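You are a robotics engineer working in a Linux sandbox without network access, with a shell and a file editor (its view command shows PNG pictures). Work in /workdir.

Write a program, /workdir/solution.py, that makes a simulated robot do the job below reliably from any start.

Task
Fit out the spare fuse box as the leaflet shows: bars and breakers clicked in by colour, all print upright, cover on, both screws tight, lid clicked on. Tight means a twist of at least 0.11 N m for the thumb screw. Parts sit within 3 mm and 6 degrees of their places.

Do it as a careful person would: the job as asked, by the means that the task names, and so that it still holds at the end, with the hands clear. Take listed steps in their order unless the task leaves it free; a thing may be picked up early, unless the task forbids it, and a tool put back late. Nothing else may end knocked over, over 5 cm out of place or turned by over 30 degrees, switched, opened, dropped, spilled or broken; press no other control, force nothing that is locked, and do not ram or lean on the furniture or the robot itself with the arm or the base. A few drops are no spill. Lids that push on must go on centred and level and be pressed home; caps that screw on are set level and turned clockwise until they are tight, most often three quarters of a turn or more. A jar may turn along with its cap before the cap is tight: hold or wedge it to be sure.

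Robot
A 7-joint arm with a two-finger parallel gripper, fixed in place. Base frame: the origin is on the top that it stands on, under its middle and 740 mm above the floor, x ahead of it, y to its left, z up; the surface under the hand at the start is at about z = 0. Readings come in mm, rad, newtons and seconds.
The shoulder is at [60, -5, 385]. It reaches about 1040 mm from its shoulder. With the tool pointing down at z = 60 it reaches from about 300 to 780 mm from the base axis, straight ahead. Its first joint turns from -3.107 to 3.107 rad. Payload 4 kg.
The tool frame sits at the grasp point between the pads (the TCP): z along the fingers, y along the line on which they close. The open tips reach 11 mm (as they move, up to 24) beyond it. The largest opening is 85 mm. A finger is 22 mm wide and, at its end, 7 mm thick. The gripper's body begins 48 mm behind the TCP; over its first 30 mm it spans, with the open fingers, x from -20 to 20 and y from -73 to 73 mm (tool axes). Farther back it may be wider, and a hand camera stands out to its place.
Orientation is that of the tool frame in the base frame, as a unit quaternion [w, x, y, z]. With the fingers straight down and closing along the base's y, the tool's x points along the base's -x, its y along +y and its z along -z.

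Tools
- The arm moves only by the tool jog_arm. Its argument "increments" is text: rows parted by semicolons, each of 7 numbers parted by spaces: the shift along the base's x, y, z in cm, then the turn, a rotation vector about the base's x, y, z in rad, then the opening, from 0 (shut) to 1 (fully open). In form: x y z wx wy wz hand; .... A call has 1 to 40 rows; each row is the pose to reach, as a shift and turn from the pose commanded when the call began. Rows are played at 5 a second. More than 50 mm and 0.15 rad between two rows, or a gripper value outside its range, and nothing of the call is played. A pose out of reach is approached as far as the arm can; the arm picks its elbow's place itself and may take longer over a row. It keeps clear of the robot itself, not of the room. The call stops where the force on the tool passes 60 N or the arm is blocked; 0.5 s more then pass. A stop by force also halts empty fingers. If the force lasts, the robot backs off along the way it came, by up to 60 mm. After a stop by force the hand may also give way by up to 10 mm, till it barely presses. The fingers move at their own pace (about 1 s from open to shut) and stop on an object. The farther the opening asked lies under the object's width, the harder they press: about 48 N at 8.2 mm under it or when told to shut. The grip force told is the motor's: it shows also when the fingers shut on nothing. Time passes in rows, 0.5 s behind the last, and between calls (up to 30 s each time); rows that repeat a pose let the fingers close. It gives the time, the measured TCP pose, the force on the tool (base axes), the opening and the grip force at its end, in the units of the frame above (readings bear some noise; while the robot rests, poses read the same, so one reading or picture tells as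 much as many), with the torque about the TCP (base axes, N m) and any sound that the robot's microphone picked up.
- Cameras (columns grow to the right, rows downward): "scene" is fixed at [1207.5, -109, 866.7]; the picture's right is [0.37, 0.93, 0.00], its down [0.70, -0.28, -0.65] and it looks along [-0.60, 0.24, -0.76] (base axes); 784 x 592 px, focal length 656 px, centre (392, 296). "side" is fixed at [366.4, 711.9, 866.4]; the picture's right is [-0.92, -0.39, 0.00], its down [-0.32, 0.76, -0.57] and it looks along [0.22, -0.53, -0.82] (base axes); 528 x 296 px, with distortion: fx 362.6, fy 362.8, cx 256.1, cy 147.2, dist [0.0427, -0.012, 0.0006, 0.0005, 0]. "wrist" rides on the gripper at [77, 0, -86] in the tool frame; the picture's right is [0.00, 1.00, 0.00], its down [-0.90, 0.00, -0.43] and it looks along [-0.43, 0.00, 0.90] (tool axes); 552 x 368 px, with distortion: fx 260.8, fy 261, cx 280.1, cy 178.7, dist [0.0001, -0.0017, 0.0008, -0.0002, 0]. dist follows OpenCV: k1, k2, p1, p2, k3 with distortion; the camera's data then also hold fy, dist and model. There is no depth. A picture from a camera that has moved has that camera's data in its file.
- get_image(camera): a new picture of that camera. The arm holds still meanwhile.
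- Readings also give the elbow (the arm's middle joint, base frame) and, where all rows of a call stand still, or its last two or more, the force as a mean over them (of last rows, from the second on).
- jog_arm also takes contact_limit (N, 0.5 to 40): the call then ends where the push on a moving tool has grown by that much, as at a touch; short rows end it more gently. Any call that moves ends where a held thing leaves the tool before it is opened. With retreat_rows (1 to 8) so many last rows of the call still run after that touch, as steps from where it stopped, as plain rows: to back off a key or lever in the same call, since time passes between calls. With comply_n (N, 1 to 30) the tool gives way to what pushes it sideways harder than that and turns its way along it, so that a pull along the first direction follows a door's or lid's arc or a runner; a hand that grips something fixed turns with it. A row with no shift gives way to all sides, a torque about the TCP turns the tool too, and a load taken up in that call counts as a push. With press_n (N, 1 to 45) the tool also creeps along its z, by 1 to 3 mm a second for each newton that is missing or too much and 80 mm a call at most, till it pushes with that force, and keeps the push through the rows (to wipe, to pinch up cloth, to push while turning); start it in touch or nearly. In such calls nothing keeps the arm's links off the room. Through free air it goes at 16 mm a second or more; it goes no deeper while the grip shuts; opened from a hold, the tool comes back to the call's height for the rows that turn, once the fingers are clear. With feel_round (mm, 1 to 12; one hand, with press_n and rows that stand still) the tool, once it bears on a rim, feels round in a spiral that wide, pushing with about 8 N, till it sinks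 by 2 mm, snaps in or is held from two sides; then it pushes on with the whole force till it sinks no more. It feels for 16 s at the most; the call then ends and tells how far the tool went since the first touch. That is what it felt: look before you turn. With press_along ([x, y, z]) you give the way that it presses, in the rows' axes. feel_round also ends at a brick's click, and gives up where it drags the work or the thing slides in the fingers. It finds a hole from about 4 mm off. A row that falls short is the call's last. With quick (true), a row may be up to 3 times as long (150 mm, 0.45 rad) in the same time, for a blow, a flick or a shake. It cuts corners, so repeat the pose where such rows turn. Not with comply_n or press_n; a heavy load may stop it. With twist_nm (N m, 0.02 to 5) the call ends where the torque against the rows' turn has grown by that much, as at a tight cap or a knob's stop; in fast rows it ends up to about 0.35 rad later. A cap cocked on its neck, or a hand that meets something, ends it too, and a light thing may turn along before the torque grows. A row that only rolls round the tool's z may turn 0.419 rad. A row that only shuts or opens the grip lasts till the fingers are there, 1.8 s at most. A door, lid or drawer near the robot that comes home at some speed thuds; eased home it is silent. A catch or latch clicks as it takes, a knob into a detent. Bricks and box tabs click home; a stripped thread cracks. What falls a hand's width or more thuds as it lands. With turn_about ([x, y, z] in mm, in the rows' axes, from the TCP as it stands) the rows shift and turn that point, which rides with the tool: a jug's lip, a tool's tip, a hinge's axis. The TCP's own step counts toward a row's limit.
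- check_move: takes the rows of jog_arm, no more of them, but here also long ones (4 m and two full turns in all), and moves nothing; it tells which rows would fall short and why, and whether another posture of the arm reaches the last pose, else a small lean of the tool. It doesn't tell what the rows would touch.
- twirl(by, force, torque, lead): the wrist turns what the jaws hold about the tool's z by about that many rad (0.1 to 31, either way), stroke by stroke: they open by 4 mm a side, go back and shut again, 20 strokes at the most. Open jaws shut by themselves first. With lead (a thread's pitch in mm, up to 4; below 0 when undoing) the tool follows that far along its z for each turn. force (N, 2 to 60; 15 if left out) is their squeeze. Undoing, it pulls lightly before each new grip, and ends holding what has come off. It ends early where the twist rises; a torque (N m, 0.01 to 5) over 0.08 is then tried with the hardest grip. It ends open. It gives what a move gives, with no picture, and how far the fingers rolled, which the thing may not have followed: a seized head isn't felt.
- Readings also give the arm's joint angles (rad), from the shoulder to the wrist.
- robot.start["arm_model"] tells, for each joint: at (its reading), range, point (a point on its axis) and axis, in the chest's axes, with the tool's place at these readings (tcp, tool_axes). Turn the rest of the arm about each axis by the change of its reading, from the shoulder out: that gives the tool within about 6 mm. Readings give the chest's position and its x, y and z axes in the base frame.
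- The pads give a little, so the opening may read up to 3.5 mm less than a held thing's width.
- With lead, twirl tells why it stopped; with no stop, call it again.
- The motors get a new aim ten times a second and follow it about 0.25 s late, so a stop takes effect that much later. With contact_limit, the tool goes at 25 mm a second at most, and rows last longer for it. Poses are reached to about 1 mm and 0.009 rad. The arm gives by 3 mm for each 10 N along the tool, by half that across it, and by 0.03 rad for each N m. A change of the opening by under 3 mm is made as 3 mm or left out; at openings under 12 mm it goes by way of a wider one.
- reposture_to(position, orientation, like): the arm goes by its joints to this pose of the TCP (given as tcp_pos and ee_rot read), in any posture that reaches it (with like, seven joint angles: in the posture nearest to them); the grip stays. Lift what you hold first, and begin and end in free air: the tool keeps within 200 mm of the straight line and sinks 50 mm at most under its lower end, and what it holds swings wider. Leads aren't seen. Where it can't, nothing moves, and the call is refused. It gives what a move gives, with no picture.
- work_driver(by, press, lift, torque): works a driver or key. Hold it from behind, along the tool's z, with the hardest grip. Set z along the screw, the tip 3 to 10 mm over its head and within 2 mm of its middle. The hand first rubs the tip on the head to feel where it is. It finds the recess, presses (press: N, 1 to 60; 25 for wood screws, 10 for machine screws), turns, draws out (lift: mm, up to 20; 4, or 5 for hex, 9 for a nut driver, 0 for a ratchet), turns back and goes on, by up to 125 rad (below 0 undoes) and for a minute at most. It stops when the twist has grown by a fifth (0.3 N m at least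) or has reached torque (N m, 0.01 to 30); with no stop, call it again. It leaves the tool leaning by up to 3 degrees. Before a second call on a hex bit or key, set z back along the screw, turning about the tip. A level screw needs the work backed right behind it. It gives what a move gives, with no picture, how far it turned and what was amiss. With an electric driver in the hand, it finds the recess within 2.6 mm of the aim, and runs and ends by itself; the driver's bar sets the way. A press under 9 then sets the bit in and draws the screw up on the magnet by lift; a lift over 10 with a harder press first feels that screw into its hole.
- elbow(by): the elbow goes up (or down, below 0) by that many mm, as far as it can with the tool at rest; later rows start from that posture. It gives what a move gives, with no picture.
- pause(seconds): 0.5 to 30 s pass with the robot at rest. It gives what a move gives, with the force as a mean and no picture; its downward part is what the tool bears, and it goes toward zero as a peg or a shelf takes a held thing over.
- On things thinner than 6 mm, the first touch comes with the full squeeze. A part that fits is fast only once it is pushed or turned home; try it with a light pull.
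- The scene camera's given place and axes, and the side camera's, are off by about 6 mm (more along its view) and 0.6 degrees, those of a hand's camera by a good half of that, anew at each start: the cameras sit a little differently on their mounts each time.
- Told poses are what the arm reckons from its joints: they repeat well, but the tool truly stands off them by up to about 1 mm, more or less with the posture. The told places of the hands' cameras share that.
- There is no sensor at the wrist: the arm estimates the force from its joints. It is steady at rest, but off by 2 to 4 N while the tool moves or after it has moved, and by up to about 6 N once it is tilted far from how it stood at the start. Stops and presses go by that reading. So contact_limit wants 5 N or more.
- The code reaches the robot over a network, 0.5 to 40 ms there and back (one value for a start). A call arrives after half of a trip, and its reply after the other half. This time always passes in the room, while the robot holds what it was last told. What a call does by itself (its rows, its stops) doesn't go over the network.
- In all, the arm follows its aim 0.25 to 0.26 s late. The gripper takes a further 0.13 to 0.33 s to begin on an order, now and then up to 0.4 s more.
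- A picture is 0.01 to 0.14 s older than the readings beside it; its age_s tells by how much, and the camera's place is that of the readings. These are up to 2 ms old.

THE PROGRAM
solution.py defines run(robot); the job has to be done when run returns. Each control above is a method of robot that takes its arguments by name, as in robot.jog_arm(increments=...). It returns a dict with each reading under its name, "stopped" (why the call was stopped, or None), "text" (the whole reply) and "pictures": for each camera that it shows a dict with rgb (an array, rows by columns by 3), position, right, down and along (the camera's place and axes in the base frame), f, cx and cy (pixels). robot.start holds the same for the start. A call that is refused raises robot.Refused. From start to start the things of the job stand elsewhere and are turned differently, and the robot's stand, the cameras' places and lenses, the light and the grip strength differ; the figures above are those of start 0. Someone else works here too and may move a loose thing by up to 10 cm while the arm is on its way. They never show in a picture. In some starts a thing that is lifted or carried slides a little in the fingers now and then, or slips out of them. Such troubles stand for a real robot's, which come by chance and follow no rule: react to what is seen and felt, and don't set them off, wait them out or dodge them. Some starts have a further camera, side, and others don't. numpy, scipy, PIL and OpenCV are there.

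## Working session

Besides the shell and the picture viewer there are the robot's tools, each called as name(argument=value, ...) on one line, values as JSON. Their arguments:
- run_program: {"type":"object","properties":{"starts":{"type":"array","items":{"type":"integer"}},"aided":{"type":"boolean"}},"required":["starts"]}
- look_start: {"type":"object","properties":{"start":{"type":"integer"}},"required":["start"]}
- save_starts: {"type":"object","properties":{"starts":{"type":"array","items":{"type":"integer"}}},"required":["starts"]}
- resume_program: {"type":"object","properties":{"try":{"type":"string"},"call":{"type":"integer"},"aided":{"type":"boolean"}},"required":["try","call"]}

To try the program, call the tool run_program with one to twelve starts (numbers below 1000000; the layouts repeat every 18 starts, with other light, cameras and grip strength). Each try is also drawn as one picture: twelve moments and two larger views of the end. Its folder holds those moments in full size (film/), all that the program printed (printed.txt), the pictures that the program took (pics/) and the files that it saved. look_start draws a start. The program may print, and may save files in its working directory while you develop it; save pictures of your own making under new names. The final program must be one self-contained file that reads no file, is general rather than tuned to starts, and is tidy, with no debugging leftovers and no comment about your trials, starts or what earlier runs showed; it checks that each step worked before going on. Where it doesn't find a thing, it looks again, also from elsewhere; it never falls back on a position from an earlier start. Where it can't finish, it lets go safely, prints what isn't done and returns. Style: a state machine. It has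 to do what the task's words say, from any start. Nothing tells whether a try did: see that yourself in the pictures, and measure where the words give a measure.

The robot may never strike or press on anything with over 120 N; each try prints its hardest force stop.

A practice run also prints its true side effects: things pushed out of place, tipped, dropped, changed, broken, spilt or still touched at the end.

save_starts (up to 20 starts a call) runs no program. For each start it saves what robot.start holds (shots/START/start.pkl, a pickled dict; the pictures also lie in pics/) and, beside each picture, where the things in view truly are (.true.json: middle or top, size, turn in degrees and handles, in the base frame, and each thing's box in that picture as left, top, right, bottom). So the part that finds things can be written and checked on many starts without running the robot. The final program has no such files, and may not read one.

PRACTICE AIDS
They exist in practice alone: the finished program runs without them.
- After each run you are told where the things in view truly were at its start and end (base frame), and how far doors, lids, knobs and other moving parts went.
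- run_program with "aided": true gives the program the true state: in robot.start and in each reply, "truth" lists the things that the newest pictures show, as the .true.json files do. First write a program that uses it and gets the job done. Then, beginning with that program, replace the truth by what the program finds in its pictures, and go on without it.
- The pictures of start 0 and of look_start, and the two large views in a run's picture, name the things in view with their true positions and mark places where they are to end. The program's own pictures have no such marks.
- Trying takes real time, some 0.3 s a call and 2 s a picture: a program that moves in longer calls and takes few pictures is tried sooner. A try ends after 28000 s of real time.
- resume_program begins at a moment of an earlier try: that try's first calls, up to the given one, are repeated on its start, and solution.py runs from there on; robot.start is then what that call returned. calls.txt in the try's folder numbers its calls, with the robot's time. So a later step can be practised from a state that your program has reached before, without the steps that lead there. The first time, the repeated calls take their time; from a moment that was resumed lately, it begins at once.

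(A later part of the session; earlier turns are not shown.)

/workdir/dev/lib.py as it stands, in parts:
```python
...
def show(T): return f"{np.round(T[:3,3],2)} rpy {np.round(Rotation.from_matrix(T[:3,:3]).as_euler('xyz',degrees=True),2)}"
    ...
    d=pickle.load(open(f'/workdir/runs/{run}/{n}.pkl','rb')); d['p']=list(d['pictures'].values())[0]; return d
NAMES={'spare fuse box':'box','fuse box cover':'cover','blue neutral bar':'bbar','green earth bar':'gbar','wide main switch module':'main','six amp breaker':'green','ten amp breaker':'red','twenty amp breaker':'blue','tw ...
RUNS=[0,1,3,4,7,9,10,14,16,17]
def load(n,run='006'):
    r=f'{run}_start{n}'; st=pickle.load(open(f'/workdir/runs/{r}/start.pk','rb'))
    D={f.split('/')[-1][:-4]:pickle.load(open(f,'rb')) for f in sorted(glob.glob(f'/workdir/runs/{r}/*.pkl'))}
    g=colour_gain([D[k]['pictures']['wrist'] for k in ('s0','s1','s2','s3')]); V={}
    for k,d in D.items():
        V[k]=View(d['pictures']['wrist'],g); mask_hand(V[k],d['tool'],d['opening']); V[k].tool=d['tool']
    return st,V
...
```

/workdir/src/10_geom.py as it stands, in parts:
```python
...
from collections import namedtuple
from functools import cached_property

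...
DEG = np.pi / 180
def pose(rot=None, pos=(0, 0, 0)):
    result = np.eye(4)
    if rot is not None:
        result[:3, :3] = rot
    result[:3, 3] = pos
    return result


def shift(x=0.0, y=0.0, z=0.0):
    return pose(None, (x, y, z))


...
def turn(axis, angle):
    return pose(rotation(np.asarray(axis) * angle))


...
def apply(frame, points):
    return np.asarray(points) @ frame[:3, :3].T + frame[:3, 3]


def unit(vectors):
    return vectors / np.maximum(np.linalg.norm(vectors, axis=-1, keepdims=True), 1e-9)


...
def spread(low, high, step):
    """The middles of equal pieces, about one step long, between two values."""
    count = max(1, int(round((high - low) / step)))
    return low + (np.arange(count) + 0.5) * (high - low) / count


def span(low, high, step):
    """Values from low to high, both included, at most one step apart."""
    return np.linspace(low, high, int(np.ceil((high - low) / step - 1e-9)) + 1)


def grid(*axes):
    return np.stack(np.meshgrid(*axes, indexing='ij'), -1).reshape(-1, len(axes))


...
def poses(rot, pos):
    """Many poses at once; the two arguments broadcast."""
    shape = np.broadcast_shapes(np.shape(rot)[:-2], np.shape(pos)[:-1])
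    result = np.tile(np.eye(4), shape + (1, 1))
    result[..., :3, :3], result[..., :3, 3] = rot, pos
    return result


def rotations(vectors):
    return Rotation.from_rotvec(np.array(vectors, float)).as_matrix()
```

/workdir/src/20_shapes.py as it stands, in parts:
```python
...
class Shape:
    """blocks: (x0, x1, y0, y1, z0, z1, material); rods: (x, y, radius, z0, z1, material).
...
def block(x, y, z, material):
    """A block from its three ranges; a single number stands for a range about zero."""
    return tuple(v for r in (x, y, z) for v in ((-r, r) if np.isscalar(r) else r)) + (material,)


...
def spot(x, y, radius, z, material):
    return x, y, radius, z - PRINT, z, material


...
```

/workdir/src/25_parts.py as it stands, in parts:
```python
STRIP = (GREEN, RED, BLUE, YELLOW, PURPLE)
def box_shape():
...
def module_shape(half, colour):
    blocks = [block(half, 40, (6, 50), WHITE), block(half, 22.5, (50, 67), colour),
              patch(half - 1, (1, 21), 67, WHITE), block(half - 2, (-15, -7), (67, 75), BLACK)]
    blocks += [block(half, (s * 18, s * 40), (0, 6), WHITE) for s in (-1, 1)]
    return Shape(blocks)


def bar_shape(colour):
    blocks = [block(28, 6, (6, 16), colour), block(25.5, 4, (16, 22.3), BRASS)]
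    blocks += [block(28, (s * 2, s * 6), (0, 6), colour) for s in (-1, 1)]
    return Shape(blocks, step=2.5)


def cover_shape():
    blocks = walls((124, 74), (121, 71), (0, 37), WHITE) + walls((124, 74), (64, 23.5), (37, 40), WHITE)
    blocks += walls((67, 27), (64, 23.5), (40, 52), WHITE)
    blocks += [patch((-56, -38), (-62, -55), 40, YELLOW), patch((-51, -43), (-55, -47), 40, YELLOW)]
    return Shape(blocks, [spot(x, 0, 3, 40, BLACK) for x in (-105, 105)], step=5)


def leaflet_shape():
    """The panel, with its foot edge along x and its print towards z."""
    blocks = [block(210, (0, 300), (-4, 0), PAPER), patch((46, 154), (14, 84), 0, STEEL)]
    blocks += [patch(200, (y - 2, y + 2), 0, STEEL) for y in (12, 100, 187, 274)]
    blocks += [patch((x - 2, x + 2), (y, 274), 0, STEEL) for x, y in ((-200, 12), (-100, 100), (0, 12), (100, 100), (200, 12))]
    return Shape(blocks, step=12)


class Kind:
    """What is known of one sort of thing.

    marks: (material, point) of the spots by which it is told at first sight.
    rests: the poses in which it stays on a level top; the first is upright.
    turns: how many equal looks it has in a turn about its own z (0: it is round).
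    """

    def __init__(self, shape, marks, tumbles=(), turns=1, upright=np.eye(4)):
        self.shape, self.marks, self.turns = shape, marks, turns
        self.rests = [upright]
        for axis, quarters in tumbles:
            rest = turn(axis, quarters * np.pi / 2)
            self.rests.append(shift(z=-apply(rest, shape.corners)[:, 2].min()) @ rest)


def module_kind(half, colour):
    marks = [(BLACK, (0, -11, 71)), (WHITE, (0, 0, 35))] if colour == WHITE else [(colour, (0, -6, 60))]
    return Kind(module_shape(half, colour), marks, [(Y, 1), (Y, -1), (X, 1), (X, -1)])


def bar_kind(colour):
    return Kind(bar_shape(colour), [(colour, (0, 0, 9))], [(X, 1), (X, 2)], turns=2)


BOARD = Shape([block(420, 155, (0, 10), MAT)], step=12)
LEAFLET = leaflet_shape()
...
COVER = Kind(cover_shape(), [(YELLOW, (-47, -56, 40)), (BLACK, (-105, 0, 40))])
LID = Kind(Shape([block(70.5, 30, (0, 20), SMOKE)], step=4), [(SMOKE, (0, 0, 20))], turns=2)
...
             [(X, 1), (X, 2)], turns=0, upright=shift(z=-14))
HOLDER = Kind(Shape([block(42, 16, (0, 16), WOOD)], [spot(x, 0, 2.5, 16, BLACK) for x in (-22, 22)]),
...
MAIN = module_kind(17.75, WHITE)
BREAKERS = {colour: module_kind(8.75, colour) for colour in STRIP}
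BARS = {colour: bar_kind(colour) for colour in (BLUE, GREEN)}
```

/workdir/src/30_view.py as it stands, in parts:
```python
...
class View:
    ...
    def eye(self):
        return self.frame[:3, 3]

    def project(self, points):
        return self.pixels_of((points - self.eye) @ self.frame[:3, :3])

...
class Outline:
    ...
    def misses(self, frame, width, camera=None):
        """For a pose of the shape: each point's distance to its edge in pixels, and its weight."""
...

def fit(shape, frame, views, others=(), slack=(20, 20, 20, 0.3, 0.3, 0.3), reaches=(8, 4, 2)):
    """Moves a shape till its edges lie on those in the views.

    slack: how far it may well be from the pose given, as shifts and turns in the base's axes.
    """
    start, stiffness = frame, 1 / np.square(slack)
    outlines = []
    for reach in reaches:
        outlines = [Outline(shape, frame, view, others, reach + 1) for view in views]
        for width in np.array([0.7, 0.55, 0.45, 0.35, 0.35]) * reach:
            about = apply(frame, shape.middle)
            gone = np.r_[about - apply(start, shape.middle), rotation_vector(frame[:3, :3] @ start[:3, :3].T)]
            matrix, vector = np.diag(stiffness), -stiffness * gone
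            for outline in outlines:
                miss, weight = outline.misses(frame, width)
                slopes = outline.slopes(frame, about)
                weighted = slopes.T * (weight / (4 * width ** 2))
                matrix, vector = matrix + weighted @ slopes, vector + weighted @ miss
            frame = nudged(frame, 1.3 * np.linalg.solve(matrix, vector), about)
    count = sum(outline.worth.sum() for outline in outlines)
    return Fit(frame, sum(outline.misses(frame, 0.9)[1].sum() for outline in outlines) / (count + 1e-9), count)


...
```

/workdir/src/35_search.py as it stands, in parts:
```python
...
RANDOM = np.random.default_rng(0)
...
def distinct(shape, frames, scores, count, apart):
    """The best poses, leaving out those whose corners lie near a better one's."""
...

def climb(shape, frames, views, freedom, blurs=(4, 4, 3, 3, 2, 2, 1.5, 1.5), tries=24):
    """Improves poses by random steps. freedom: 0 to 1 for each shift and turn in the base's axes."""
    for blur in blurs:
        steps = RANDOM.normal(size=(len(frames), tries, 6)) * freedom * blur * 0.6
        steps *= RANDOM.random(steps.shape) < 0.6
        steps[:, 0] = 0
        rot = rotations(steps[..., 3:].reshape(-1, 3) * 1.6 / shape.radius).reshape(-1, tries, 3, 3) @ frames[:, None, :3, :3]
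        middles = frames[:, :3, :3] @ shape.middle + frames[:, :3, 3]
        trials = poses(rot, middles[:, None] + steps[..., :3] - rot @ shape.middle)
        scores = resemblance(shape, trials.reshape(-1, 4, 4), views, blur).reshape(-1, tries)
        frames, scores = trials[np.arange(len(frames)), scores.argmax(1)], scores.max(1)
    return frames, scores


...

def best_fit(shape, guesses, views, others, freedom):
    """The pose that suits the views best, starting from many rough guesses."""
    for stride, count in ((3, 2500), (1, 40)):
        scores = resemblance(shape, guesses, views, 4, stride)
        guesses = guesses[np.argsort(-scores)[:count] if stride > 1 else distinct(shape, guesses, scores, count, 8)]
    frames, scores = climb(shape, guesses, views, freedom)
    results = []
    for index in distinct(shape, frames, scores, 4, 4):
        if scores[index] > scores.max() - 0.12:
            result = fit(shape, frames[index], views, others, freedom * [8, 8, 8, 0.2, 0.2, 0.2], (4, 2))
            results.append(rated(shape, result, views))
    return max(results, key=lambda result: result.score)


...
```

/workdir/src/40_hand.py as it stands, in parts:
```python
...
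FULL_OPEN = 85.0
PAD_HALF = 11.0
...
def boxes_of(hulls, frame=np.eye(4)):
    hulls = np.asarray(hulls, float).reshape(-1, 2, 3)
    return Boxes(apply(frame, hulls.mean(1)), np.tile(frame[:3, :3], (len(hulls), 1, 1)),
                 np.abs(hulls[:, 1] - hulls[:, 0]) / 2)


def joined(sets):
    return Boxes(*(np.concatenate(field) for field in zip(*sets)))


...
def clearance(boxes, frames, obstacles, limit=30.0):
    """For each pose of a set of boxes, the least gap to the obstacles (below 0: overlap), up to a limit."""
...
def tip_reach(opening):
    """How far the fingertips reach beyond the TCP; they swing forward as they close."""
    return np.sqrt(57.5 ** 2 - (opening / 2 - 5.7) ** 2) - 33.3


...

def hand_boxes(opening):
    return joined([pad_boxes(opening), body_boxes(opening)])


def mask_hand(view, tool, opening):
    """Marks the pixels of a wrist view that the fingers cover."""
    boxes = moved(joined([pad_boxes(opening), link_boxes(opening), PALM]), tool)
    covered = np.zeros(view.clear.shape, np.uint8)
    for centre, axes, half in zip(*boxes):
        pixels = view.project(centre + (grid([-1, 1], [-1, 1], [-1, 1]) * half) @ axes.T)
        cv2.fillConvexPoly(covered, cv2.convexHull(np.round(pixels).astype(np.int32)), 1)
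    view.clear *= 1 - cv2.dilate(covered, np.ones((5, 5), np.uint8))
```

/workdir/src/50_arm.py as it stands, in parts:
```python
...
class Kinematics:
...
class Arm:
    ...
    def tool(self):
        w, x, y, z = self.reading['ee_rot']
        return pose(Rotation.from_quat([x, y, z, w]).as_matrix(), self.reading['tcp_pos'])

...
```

View /workdir/v/a.png

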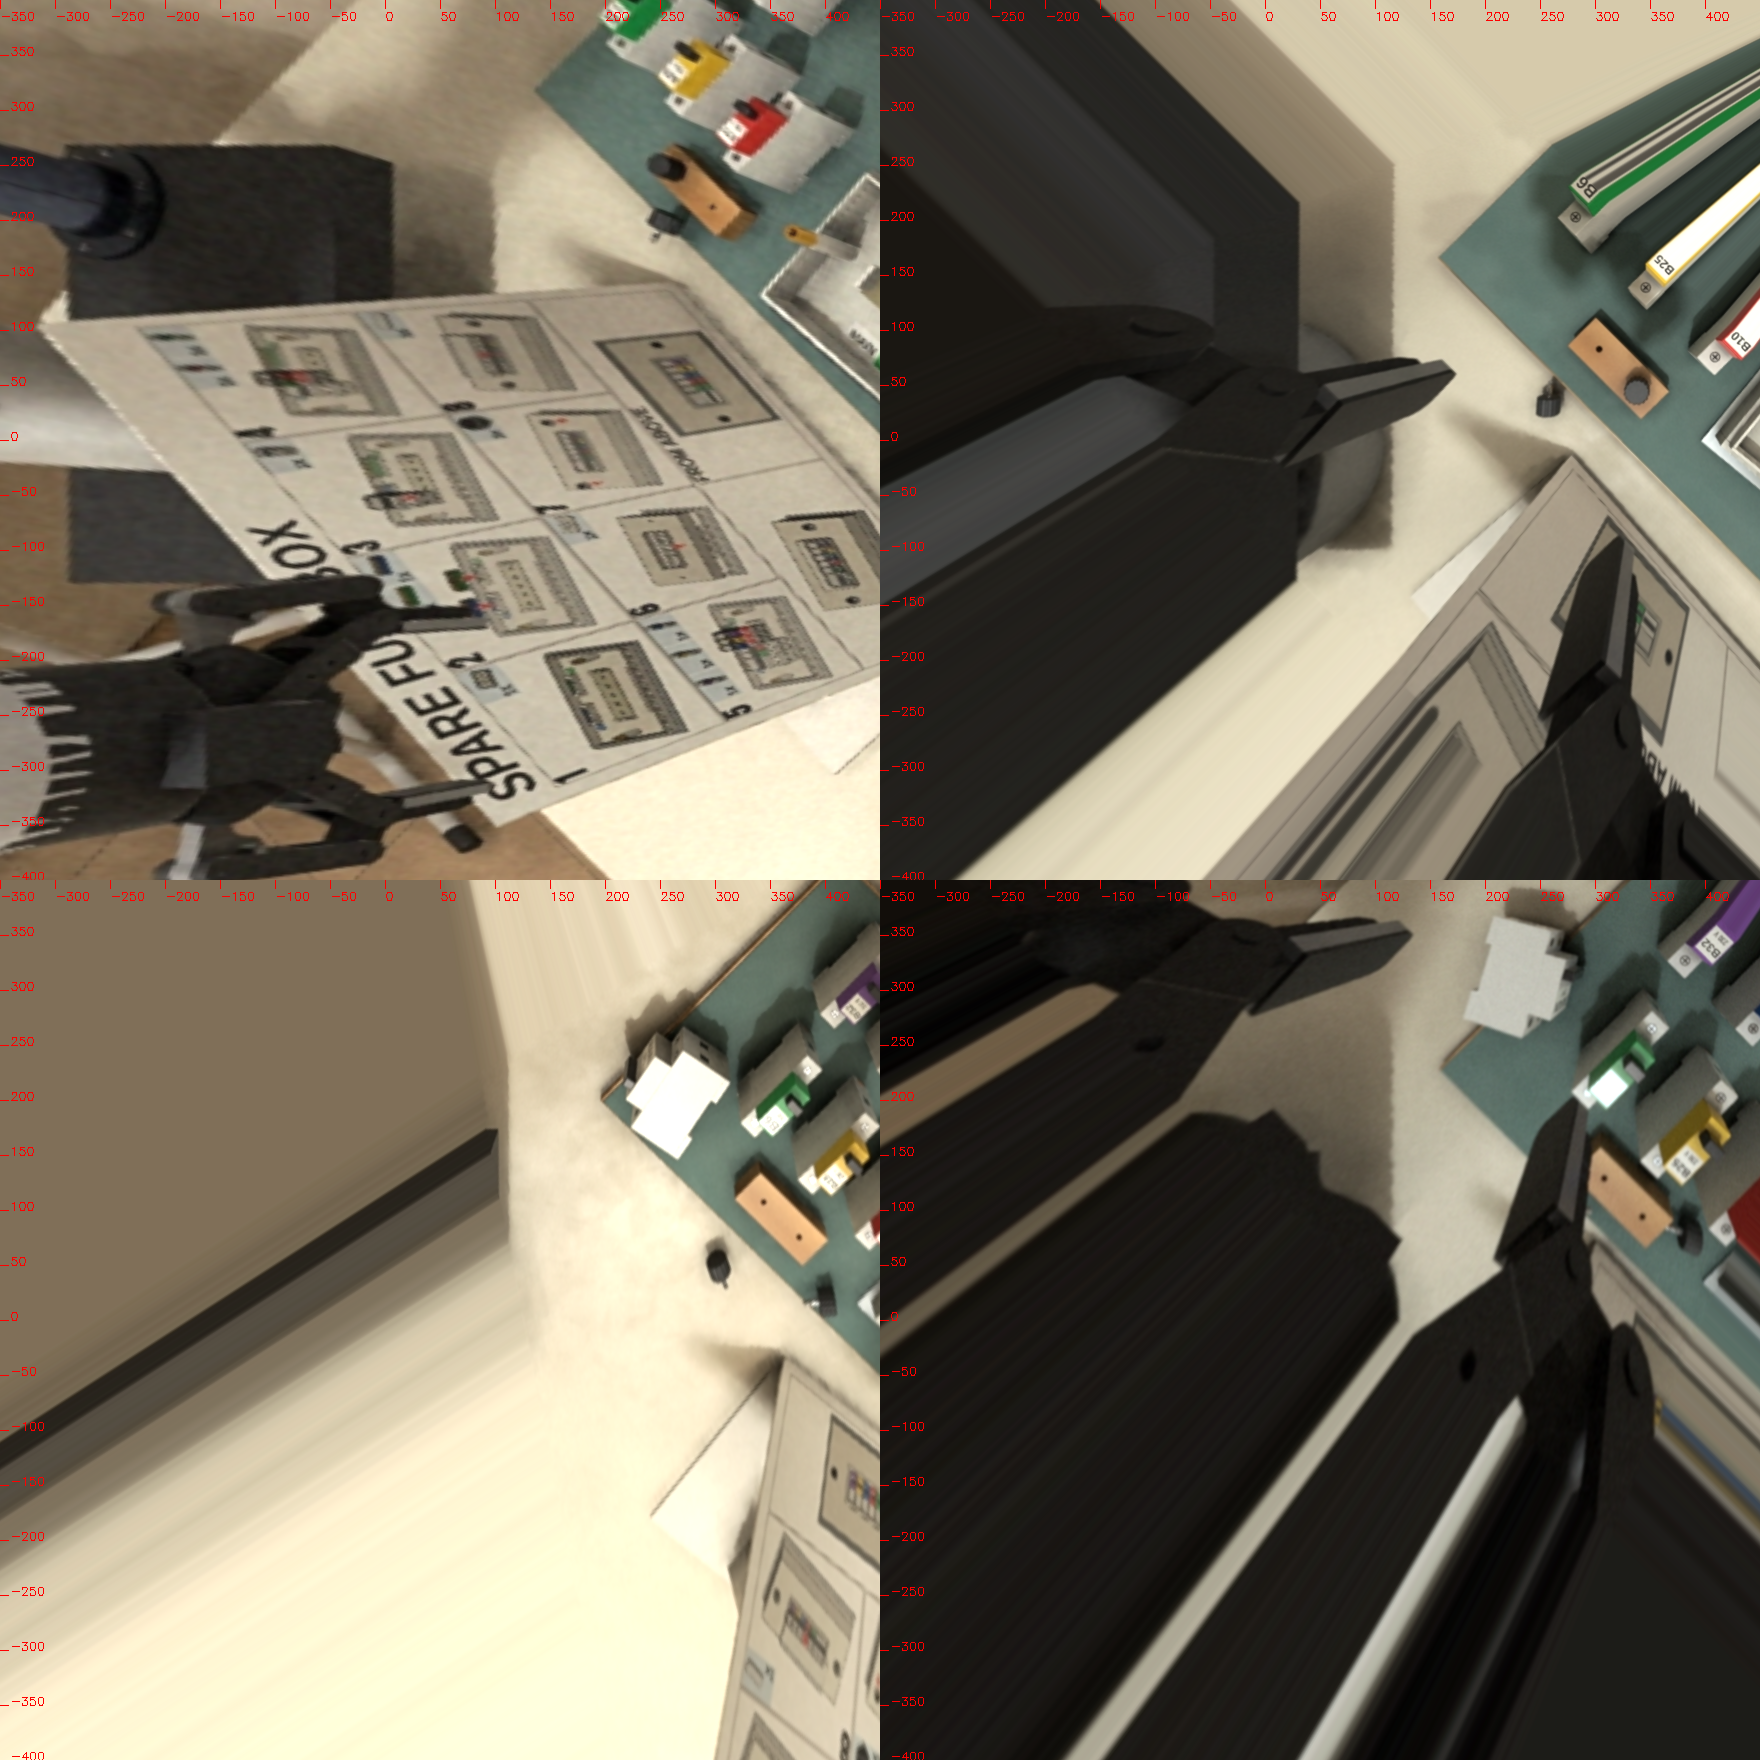

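```bash
cd /workdir && python3 - <<'E'
s=open('src/25_parts.py').read()
a=s.index('class Kind')
s=s[:a]+'''class Kind:
    """What is known of one sort of thing.

    marks: (material, point) of the spots by which it is told at first sight.
    faces: where the pads may take it: closing axis, half width, and ranges along the next two axes.
    tumbles: (axis, quarter turns) to the other poses in which it stays on a level top.
    turns: how many equal looks it has in a turn about its own z (0: it is round).
    slant: how far the hand may lean against the thing's z when it is fitted.
    """

    def __init__(self, shape, marks, faces=(), tumbles=(), turns=1, slant=0.0, upright=np.eye(4)):
        self.shape, self.marks, self.faces, self.turns, self.slant = shape, marks, faces, turns, slant
        self.spins = poses(rotations(np.outer(np.arange(turns or 24) * 2 * np.pi / (turns or 24), Z)), np.zeros(3))
        self.rests = [upright]
        for axis, quarters in tumbles:
            rest = turn(axis, quarters * np.pi / 2)
            self.rests.append(shift(z=-apply(rest, shape.corners)[:, 2].min()) @ rest)


def module_kind(half, colour):
    marks = [(BLACK, (0, -11, 71)), (WHITE, (0, 0, 35))] if colour == WHITE else [(colour, (0, -6, 60))]
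    faces = [(1, 22.5, (50, 67), (-half, half)), (0, half, (-22, 22), (10, 62))]
    return Kind(module_shape(half, colour), marks, faces, [(Y, 1), (Y, -1), (X, 1), (X, -1)])


def bar_kind(colour):
    faces = [(0, 28, (-6, 6), (0, 16)), (1, 6, (0, 16), (-20, 20))]
    return Kind(bar_shape(colour), [(colour, (0, 0, 9))], faces, [(X, 1), (X, 2)], turns=2)


BOARD = Shape([block(420, 155, (0, 10), MAT)], step=12)
LEAFLET = leaflet_shape()
BOX = Kind(box_shape(), [(BRASS, (x, 0, 56)) for x in (-105, 105)])
HOLDER = Kind(Shape([block(42, 16, (0, 16), WOOD)], [spot(x, 0, 2.5, 16, BLACK) for x in (-22, 22)]),
              [(WOOD, (0, 0, 16))], turns=2)
BARS = {colour: bar_kind(colour) for colour in (BLUE, GREEN)}
MAIN = module_kind(17.75, WHITE)
BREAKERS = {colour: module_kind(8.75, colour) for colour in STRIP}
COVER = Kind(cover_shape(), [(YELLOW, (-47, -56, 40)), (BLACK, (-105, 0, 40))], [(1, 27, (40, 52), (-67, 67))],
             slant=65 * DEG)
SCREW = Kind(Shape([], [(0, 0, 2, 0, 14, STEEL), (0, 0, 9.6, 14, 29, BLACK)], step=1.5), [(BLACK, (0, 0, 22))],
             [(1, 9.6, (14, 29), (-2, 2))], [(X, 1), (X, 2)], turns=0, upright=shift(z=-14))
LID = Kind(Shape([block(70.5, 30, (0, 20), SMOKE)], step=4), [(SMOKE, (0, 0, 20))], [(1, 30, (3, 20), (-70, 70))],
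           turns=2, slant=25 * DEG)
'''
open('src/25_parts.py','w').write(s)
s=open('src/30_view.py').read()
s=s.replace('''reaches=(8, 4, 2)):
    """Moves a shape till its edges lie on those in the views.

    slack: how far it may well be from the pose given, as shifts and turns in the base's axes.
    """
    start, stiffness = frame, 1 / np.square(slack)
''','''reaches=(8, 4, 2), axes=np.eye(3)):
    """Moves a shape till its edges lie on those in the views.

    slack: how far it may well be from the pose given, as shifts and turns in those axes.
    """
    both = np.kron(np.eye(2), axes)
    start, stiffness = frame, both / np.square(slack) @ both.T
''').replace('''            matrix, vector = np.diag(stiffness), -stiffness * gone
            for outline in outlines:
                miss, weight = outline.misses(frame, width)
''','''            matrix, vector = stiffness, -stiffness @ gone
            for outline in outlines:
                miss, weight = outline.misses(frame, width)
''')
open('src/30_view.py','w').write(s)
s=open('src/35_search.py').read()
s=s.replace('''blurs=(4, 4, 3, 3, 2, 2, 1.5, 1.5), tries=24):
    """Improves poses by random steps. freedom: 0 to 1 for each shift and turn in the base's axes."""
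    for blur in blurs:''','''blurs=(4, 4, 3, 3, 2, 2, 1.5, 1.5), axes=np.eye(3)):
    """Improves poses by random steps. freedom: 0 to 1 for each shift and turn in those axes."""
    tries = 24
    for blur in blurs:''').replace('''        steps *= RANDOM.random(steps.shape) < 0.6
''','''        steps = (steps * (RANDOM.random(steps.shape) < 0.6)) @ np.kron(np.eye(2), axes.T)
''').replace("def best_fit(shape, guesses, views, others, freedom):","def best_fit(shape, guesses, views, others, freedom, axes=np.eye(3)):").replace("climb(shape, guesses, views, freedom)","climb(shape, guesses, views, freedom, axes=axes)").replace("0.2, 0.2, 0.2], (4, 2))","0.2, 0.2, 0.2], (4, 2), axes)")
open('src/35_search.py','w').write(s)
s=open('src/40_hand.py').read()
s=s.replace("def hand_boxes(opening):","@lru_cache(maxsize=None)\ndef hand_boxes(opening):")
s=s.replace('''def mask_hand(''','''def corners_of(boxes):
    return boxes.centre[:, None] + (grid([-1, 1], [-1, 1], [-1, 1]) * boxes.half[:, None]) @ boxes.axes.transpose(0, 2, 1)


def mask_hand(''').replace('''    for centre, axes, half in zip(*boxes):
        pixels = view.project(centre + (grid([-1, 1], [-1, 1], [-1, 1]) * half) @ axes.T)
''','''    for pixels in view.project(corners_of(boxes)):
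''')
open('src/40_hand.py','w').write(s)
s=open('src/10_geom.py').read()
s=s.replace('from functools import cached_property','from functools import cached_property, lru_cache')
open('src/10_geom.py','w').write(s)
E
cat > src/60_bench.py <<'E'


# ----------------------------------------------------------------------------
# What stands on the bench
# ----------------------------------------------------------------------------

COLOUR_NAMES = {GREEN: 'green', RED: 'red', BLUE: 'blue', YELLOW: 'yellow', PURPLE: 'purple'}
TABLE_SLAB = [(-1500, -1500, -200), (1500, 1500, 0)]
ROBOT_STAND = [[(-200, -110, 0), (120, 260, 115)], [(0, -65, 0), (120, 55, 480)], [(-100, 120, 0), (0, 220, 1000)]]
GROUND_GIVE = 1.0       # the fingers may come this much nearer to table and board than to anything else


class Thing:
    """place: its pose in the box when it is fitted. pose: where it is, or None while that isn't known."""

    def __init__(self, name, kind, place=None):
        self.name, self.kind, self.shape, self.place = name, kind, kind.shape, place
        self.pose = None
        self.fitted = False

    @property
    def middle(self):
        return apply(self.pose, self.shape.middle)


class Bench:
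    def __init__(self):
        self.board = None
        self.leaflet = None
        self.box = Thing('fuse box', BOX)
        self.holder = Thing('screw holder', HOLDER)
        self.bars = [Thing(COLOUR_NAMES[colour] + ' bar', BARS[colour], shift(x, 55, 21))
                     for colour, x in ((BLUE, -40), (GREEN, 40))]
        self.modules = [Thing('main switch', MAIN, shift(-45, 0, 8.5))]
        self.modules += [Thing(COLOUR_NAMES[colour] + ' breaker', BREAKERS[colour], shift(18 * k - 18, 0, 8.5))
                         for k, colour in enumerate(STRIP)]
        self.cover = Thing('cover', COVER, shift(0, 0, 22))
        self.screws = [Thing(side + ' screw', SCREW, shift(x, 0, 48)) for side, x in (('left', -105), ('right', 105))]
        self.lid = Thing('lid', LID, shift(0, 0, 66))
        self.parts = self.bars + self.modules + [self.cover] + self.screws + [self.lid]
        self.things = [self.box, self.holder] + self.parts

    def set_box(self, frame):
        self.box.pose = frame
        for part in self.parts:
            if part.fitted:
                part.pose = frame @ part.place

    def others(self, *without):
        """Shape and pose of all that is known, but for some things."""
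        fixed = [(BOARD, self.board), (LEAFLET, self.leaflet)]
        loose = [(thing.shape, thing.pose) for thing in self.things if thing not in without]
        return [(shape, frame) for shape, frame in fixed + loose if frame is not None]

    def obstacles(self, *without):
        sunk = shift(z=-GROUND_GIVE)
        sets = [boxes_of(TABLE_SLAB, sunk), boxes_of(ROBOT_STAND)]
        for shape, frame in self.others(*without):
            if shape is LEAFLET:
                sets.append(boxes_of([(-214, -4, -150), (214, 304, 6)], frame))
            else:
                sets.append(boxes_of(shape.hulls, sunk @ frame if shape is BOARD else frame))
        return joined(sets)

    def places(self, around=None, reach=0):
        """Points on a fine grid: over the board and the table beside it, or about a point."""
        if around is None:
            return apply(self.board, grid(span(-530, 530, 4), span(-240, 320, 4), [0]))[:, :2]
        offsets = grid(*[span(-reach, reach, 4)] * 2)
        return around[:2] + offsets[np.linalg.norm(offsets, axis=1) <= reach]
E
cat > src/65_plan.py <<'E'


# ----------------------------------------------------------------------------
# Planning grips, regrasps, viewpoints and routes
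# ----------------------------------------------------------------------------

LEAST_GAP = 1.8
STANDOFF = 90.0
# One row per grip: the tool's pose in the thing, the width held, a merit, and a number shared by like grips.
Grips = namedtuple('Grips', 'tool width merit group')
# A grip, the opening that it is approached with, where the thing is to go, and whether that is its place.
Plan = namedtuple('Plan', 'tool width opening goal final')


def only(grips, which):
    return Grips(*(field[which] for field in grips))


def opening_for(width):
    return min(FULL_OPEN, width + 10)


@lru_cache(maxsize=None)
def grips_of(kind):
    """All the ways in which the pads can take a thing without the hand meeting it elsewhere."""
    rows = []
    for rank, (axis, half, first, second) in enumerate(kind.faces):
        across, one, two = np.roll(np.eye(3), -axis, 0)
        face = grid(spread(*first, 1), spread(*second, 1)) @ [one, two]
        whole = min(np.ptp(first), 20) * min(np.ptp(second), 20)
        tools, merits, groups = [], [], []
        for group, (tilt, side) in enumerate(grid(np.arange(0, 360, 7.5) * DEG, [-1, 1])):
            way = np.cos(tilt) * one + np.sin(tilt) * two
            rot = np.array([np.cross(side * across, way), side * across, way]).T
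            aside, _, deep = ((face - face.mean(0)) @ rot).T
            wide = max(np.ptp(first), np.ptp(second)) > 45
            if wide:
                offsets = grid(np.arange(-60, 61, 6.0), np.arange(-60, 61, 3.0))
            else:
                offsets = grid([-9, -6, -4, -2, 0, 2, 4, 6, 9], deep.max() + np.arange(-14.5, 7, 1.5))
            touch = (np.abs(aside - offsets[:, :1]) < PAD_HALF) & (np.abs(deep - offsets[:, 1:] + 12) < 12)
            share = touch.sum(1) / whole
            off_middle = np.linalg.norm(touch @ (face - face.mean(0)), axis=1) / (touch.sum(1) + 1)
            merit = np.sqrt(share) - 0.005 * off_middle - (0 if wide else 0.01) * np.abs(offsets[:, 0]) - 0.15 * rank
            keep = share > 0.2
            tools.append(poses(rot, face.mean(0) + (offsets[keep] - [0, tip_reach(2 * half)]) @ rot.T[::2]))
            merits.append(merit[keep])
            groups.append(np.full(keep.sum(), 100 * rank + group))
        tools, merits, groups = map(np.concatenate, (tools, merits, groups))
        keep = clearance(hand_boxes(2 * half + 2), tools, boxes_of(kind.shape.hulls), 2.0) > 0.8
        for number, spin in enumerate(kind.spins[:12] if kind.turns == 0 else kind.spins[:1]):
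            rows.append((spin @ tools[keep], np.full(keep.sum(), 2.0 * half), merits[keep], groups[keep] + 1000 * number))
    return Grips(*map(np.concatenate, zip(*rows)))


def way_out(tools):
    """The direction in which the open hand leaves a grip: between straight back and straight up."""
    across = tools[..., :3, 1]
    return unit(unit(Z - across * across[..., 2:]) - tools[..., :3, 2])


def backed(tools, distance):
    return poses(tools[..., :3, :3], tools[..., :3, 3] + distance * way_out(tools))


def best_of_groups(grips, count):
    order = np.lexsort((-grips.merit, grips.group))
    rank = np.arange(len(order)) - np.searchsorted(grips.group[order], grips.group[order])
    return only(grips, order[rank < count])


class Planner:
    def __init__(self, bench, kinematics):
        self.bench, self.kinematics = bench, kinematics

    def merits(self, tools, widths, obstacles):
        """How well the hand can come to grips at these poses and leave them; minus infinity where it can't."""
        ease = np.minimum(self.kinematics.ease(tools), self.kinematics.ease(backed(tools, STANDOFF)) + 0.1)
        room = np.where((ease > 0) & (tools[:, 2, 2] < -0.3), 6.0, -1)
        for width in np.unique(widths):
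            opening = opening_for(width)
            for gape, distance in ((width, 0), (opening, 0), (opening, 12), (opening, 30), (opening, 55), (opening, STANDOFF)):
                left = np.flatnonzero((widths == width) & (room > LEAST_GAP))
                room[left] = np.minimum(room[left], clearance(hand_boxes(gape), backed(tools[left], distance), obstacles, 6.0))
        return np.where(room > LEAST_GAP, 0.3 * np.sqrt(np.abs(room) / 6) + 0.3 * ease + 0.3 * -tools[:, 2, 2], -np.inf)

    def picks(self, thing, frame, grips):
        """Those of the grips that can take the thing where it has this pose."""
        grips = only(grips, (frame @ grips.tool)[:, 2, 2] < -0.3)
        if not len(grips.merit):
            return grips
        merits = self.merits(frame @ grips.tool, grips.width, self.bench.obstacles(thing))
        return only(grips._replace(merit=grips.merit + merits), np.isfinite(merits))

    def pairs(self, thing, grips, goals, bonus=0.0):
        """The plans that put a thing with one of the grips at one of the goals, the best first."""
        if not len(grips.merit) or not len(goals):
            return
        tools = (goals[:, None] @ grips.tool).reshape(-1, 4, 4)
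        merits = self.merits(tools, np.tile(grips.width, len(goals)), self.bench.obstacles(thing))
        merits = merits.reshape(len(goals), -1) + grips.merit + np.reshape(bonus, (-1, 1))
        for goal in np.argsort(-merits.max(1)):
            grip = merits[goal].argmax()
            if np.isfinite(merits[goal, grip]):
                yield Plan(grips.tool[grip], grips.width[grip], opening_for(grips.width[grip]), goals[goal], False)

    def direct(self, thing, frame):
        """A plan that takes the thing from this pose to its place, or None."""
        grips, kind = grips_of(thing.kind), thing.kind
        grips = only(grips, (grips.tool[:, 2, 2] < 1e-6 - np.cos(kind.slant)) & (grips.group % 1000 < 100))
        grips = best_of_groups(self.picks(thing, frame, grips), 40 if kind.turns else 2)
        plan = next(self.pairs(thing, grips, self.bench.box.pose @ thing.place @ kind.spins), None)
        return plan and plan._replace(final=True)

    def spots(self, thing, rest):
        """Poses in which the thing can be set down on the board with room about it, and a bonus for each."""
        bench = self.bench
        if thing.kind is SCREW and rest is SCREW.rests[0]:
            holes = [] if bench.holder.pose is None else [bench.holder.pose @ shift(x, 0, 8) for x in (-22, 22)]
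            holes = [hole for hole in holes if not any(other is not thing and other.pose is not None
                     and np.linalg.norm(other.pose[:3, 3] - hole[:3, 3]) < 15 for other in bench.screws)]
            return (np.reshape(holes, (-1, 1, 4, 4)) @ SCREW.spins).reshape(-1, 4, 4), 0.0
        lying = shift(*-apply(rest, thing.shape.middle)[:2], 10) @ rest
        x, y, yaw = grid(span(-400, 400, 25), span(-125, 125, 25), np.arange(0, 360, 22.5) * DEG).T
        goals = poses(rotations(np.outer(yaw, Z)), np.c_[x, y, 0 * x]) @ lying
        corners = np.abs(goals[:, :2, :3] @ thing.shape.corners.T + goals[:, :2, 3:]).max(2)
        inside = (BOARD.bounds[1, :2] - corners).min(1)
        goals, inside = bench.board @ goals[inside > 4], inside[inside > 4]
        loose = joined([boxes_of(shape.hulls, frame) for shape, frame in bench.others(thing) if shape is not BOARD])
        room = clearance(boxes_of(thing.shape.bounds), goals, loose, 45.0)
        bonus = (0.3 * room / 45 + 0.2 * np.minimum(inside, 45) / 45
                 - np.abs(np.linalg.norm(goals[:, :2, 3], axis=1) - 550) / 1000
                 - np.linalg.norm(goals[:, :2, 3] - thing.middle[:2], axis=1) / 3000)
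        goals, bonus = goals[room > 8], bonus[room > 8]
        chosen = distinct(thing.shape, goals, bonus, 160, thing.shape.radius * 0.35 + 25) if len(goals) else []
        return goals[chosen], bonus[chosen]

    def moves(self, thing, picks, rest):
        """The plans that set a thing down in one of its rests."""
        goals, bonus = self.spots(thing, rest)
        if not len(goals):
            return
        level = goals[0] @ picks.tool
        lowest = np.zeros(len(level))
        for width in np.unique(picks.width):
            corners = corners_of(hand_boxes(width)).reshape(-1, 3)
            lowest[picks.width == width] = (level[:, 2, :3] @ corners.T + level[:, 2, 3:]).min(1)[picks.width == width]
        floor = self.bench.board[2, 3] + (26 if thing.kind is SCREW and rest is SCREW.rests[0] else 10)
        picks = picks._replace(merit=picks.merit + 0.03 * np.minimum(lowest - floor, 5))
        picks = best_of_groups(only(picks, (lowest > floor + LEAST_GAP) & (level[:, 2, 2] < -0.3)), 1)
        yield from self.pairs(thing, only(picks, np.argsort(-picks.merit)[:30]), goals, bonus)

    def staged(self, thing, frame, depth):
        """A plan that sets the thing down so that so many more picks bring it to its place, or None."""
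        picks = self.picks(thing, frame, grips_of(thing.kind))
        for rest in thing.kind.rests[:1] if depth == 1 else thing.kind.rests:
            for plan in itertools.islice(self.moves(thing, picks, rest), 0, 12 if depth == 1 else 3):
                if self.direct(thing, plan.goal) if depth == 1 else self.staged(thing, plan.goal, depth - 1):
                    return plan
        return None

    def plan(self, thing):
        return self.direct(thing, thing.pose) or self.staged(thing, thing.pose, 1) or self.staged(thing, thing.pose, 2)
E
cat > dev/p1.py <<'E'
exec(open('/workdir/dev/lib.py').read())
def mk(n):
    st=pickle.load(open(f'/workdir/runs/006_start{n}/start.pk','rb')); W=pickle.load(open(f'dev/w{n}.pk','rb')); b=Bench(); b.board,b.leaflet=pickle.load(open(f'dev/b{n}.pk','rb'))
    for t,k in zip(b.things,'box holder bbar gbar main green red blue yellow purple cover screw screw2 lid'.split()): t.pose=W[k]
    return b,Planner(b,Kinematics(st))
if __name__=='__main__':
  for k in (BARS[BLUE],BARS[GREEN],MAIN,*BREAKERS.values(),COVER,SCREW,LID):
    t0=time.time(); g=grips_of(k); print(len(g.merit),round(time.time()-t0,1),end='; ')
  for n in map(int,sys.argv[1:]):
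    b,P=mk(n); s=''
    for p in b.parts:
        s+=f' |{p.name.split()[0]}'
        for i in range(4):
            t0=time.time(); pl=P.plan(p)
            if pl is None: s+=' NONE'; break
            a,c=p.pose@pl.tool,pl.goal@pl.tool
            if not(pl.final and 'breaker' in p.name): s+=f" {np.arccos(-a[2,2])/DEG:.0f}>{np.arccos(-c[2,2])/DEG:.0f}"+(f'({time.time()-t0:.0f}s)' if time.time()-t0>2 else '')+(f'x{pl.tool[0,3]:.0f}' if p.name in('cover','lid') else '')
            p.pose=pl.goal
            if pl.final: break
        p.fitted=True; b.set_box(b.box.pose)
    print('\n',n,s,flush=True,end='')
E
export OMP_NUM_THREADS=1 OPENBLAS_NUM_THREADS=1; (python3 dev/p1.py 0 1 3 4 7 >/tmp/a & python3 dev/p1.py 9 10 14 16 17 >/tmp/b; wait); cat /tmp/a /tmp/b
```

```text
23826 0.3; 23826 0.3; 10418 1.4; 17042 1.4; 17042 1.4; 17042 1.4; 17042 1.4; 17042 1.5; 1512 1.0; 104616 0.1; 14978 1.2; 
 0  |blue 3>0 23>68 0>0 |green 19>68 0>0 |main 0>0 23>67 0>0 |green |red |blue |yellow |purple |cover 15>15x11 |left NONE |right NONE |lid 0>0x-0
 1  |blue 41>52 0>0 |green 15>68 0>0 |main 14>68 0>0 |green |red |blue |yellow |purple |cover 30>30x10 |left NONE |right NONE |lid 7>7x2
 3  |blue NONE |green 21>60 0>0 |main 22>67 0>0 |green 15>15 |red |blue |yellow |purple |cover 30>30x38 |left NONE |right NONE |lid 8>8x1
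 4  |blue NONE |green 27>60 0>0 |main 37>52 0>0 |green 15>15 |red |blue |yellow 15>15 |purple |cover 30>30x-10 |left NONE |right NONE |lid 0>0x-0
 7  |blue 46>45 0>0 |green 25>15 23>68 0>0 |main 9>0 60>30 0>0 |green |red |blue |yellow |purple |cover 30>30x10 |left NONE |right NONE |lid 0>0x-023826 0.3; 23826 0.3; 10418 1.4; 17042 1.3; 17042 1.4; 17042 1.4; 17042 1.4; 17042 1.4; 1512 1.0; 104616 0.1; 14978 1.3; 
 9  |blue 2>0 22>68 0>0 |green 40>45 0>0 |main 22>68 0>0 |green |red |blue |yellow |purple |cover 52>53x21 |left 28>23(4s) 23>68 0>0 |right NONE |lid 22>22x51
 10  |blue 37>52 0>0 |green 14>52 23>68 0>0 |main 45>45 0>0 |green |red |blue |yellow |purple |cover 38>38x6 |left NONE |right NONE |lid 0>0x-0
 14  |blue 51>7 0>0 |green 26>68 0>0 |main 30>60 0>0 |green |red |blue |yellow |purple |cover 30>30x10 |left NONE |right NONE |lid 0>0x-0
 16  |blue 0>0 |green 35>53 0>0 |main 21>60 0>0 |green |red |blue |yellow |purple |cover 30>30x10 |left NONE |right NONE |lid 15>15x3
 17  |blue 3>0 52>37 0>0 |green 15>7 23>67 0>0 |main 1>0 |green 15>15 |red |blue |yellow |purple |cover 30>30x10 |left NONE |right NONE |lid 22>22x-2
```

```bash
cd /workdir && cat > /tmp/d.py <<'E'
exec(open('/workdir/dev/p1.py').read().split("if __name__")[0])
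b,P=mk(0); b.cover.fitted=True; b.set_box(b.box.pose)
for s in b.screws:
    print(show(s.pose)); g=grips_of(SCREW); print(np.unique(g.tool[:,2,2].round(3))[:3]); g=only(g,g.tool[:,2,2]<-.9999); print(len(g.merit),np.unique(g.tool[:,2,3].round(1)))
    p=P.picks(s,s.pose,g); print(len(p.merit),np.unique(p.tool[:,2,3].round(1)))
    p=best_of_groups(p,2); print(p.tool[:4,:3,3],p.merit[:4])
    T=(b.box.pose@s.place@p.tool); print(P.merits(T,p.width,b.obstacles(s))[:8] if len(T) else '')
    print(len(P.picks(s,s.pose,grips_of(SCREW)).merit))
print(show(b.holder.pose),show(b.box.pose))
E
python3 /tmp/d.py
```

```text
[281.64 166.44  21.91] rpy [ 91.54   1.67 147.46]
[-1.   -0.99 -0.97]
2592 [32.1 33.6 35.1 36.6 38.1 39.6 41.1 42.6 44.1 45.6 47.1 48.6]
0 []
[] []

763
[308.4  226.18  12.18] rpy [-0.44  1.34  4.44]
[-1.   -0.99 -0.97]
2592 [32.1 33.6 35.1 36.6 38.1 39.6 41.1 42.6 44.1 45.6 47.1 48.6]
0 []
[] []

2915
[323.85 210.96  10.62] rpy [  0.11   0.15 135.53] [529.89  89.09  10.9 ] rpy [  0.01  -0.04 -41.14]
```

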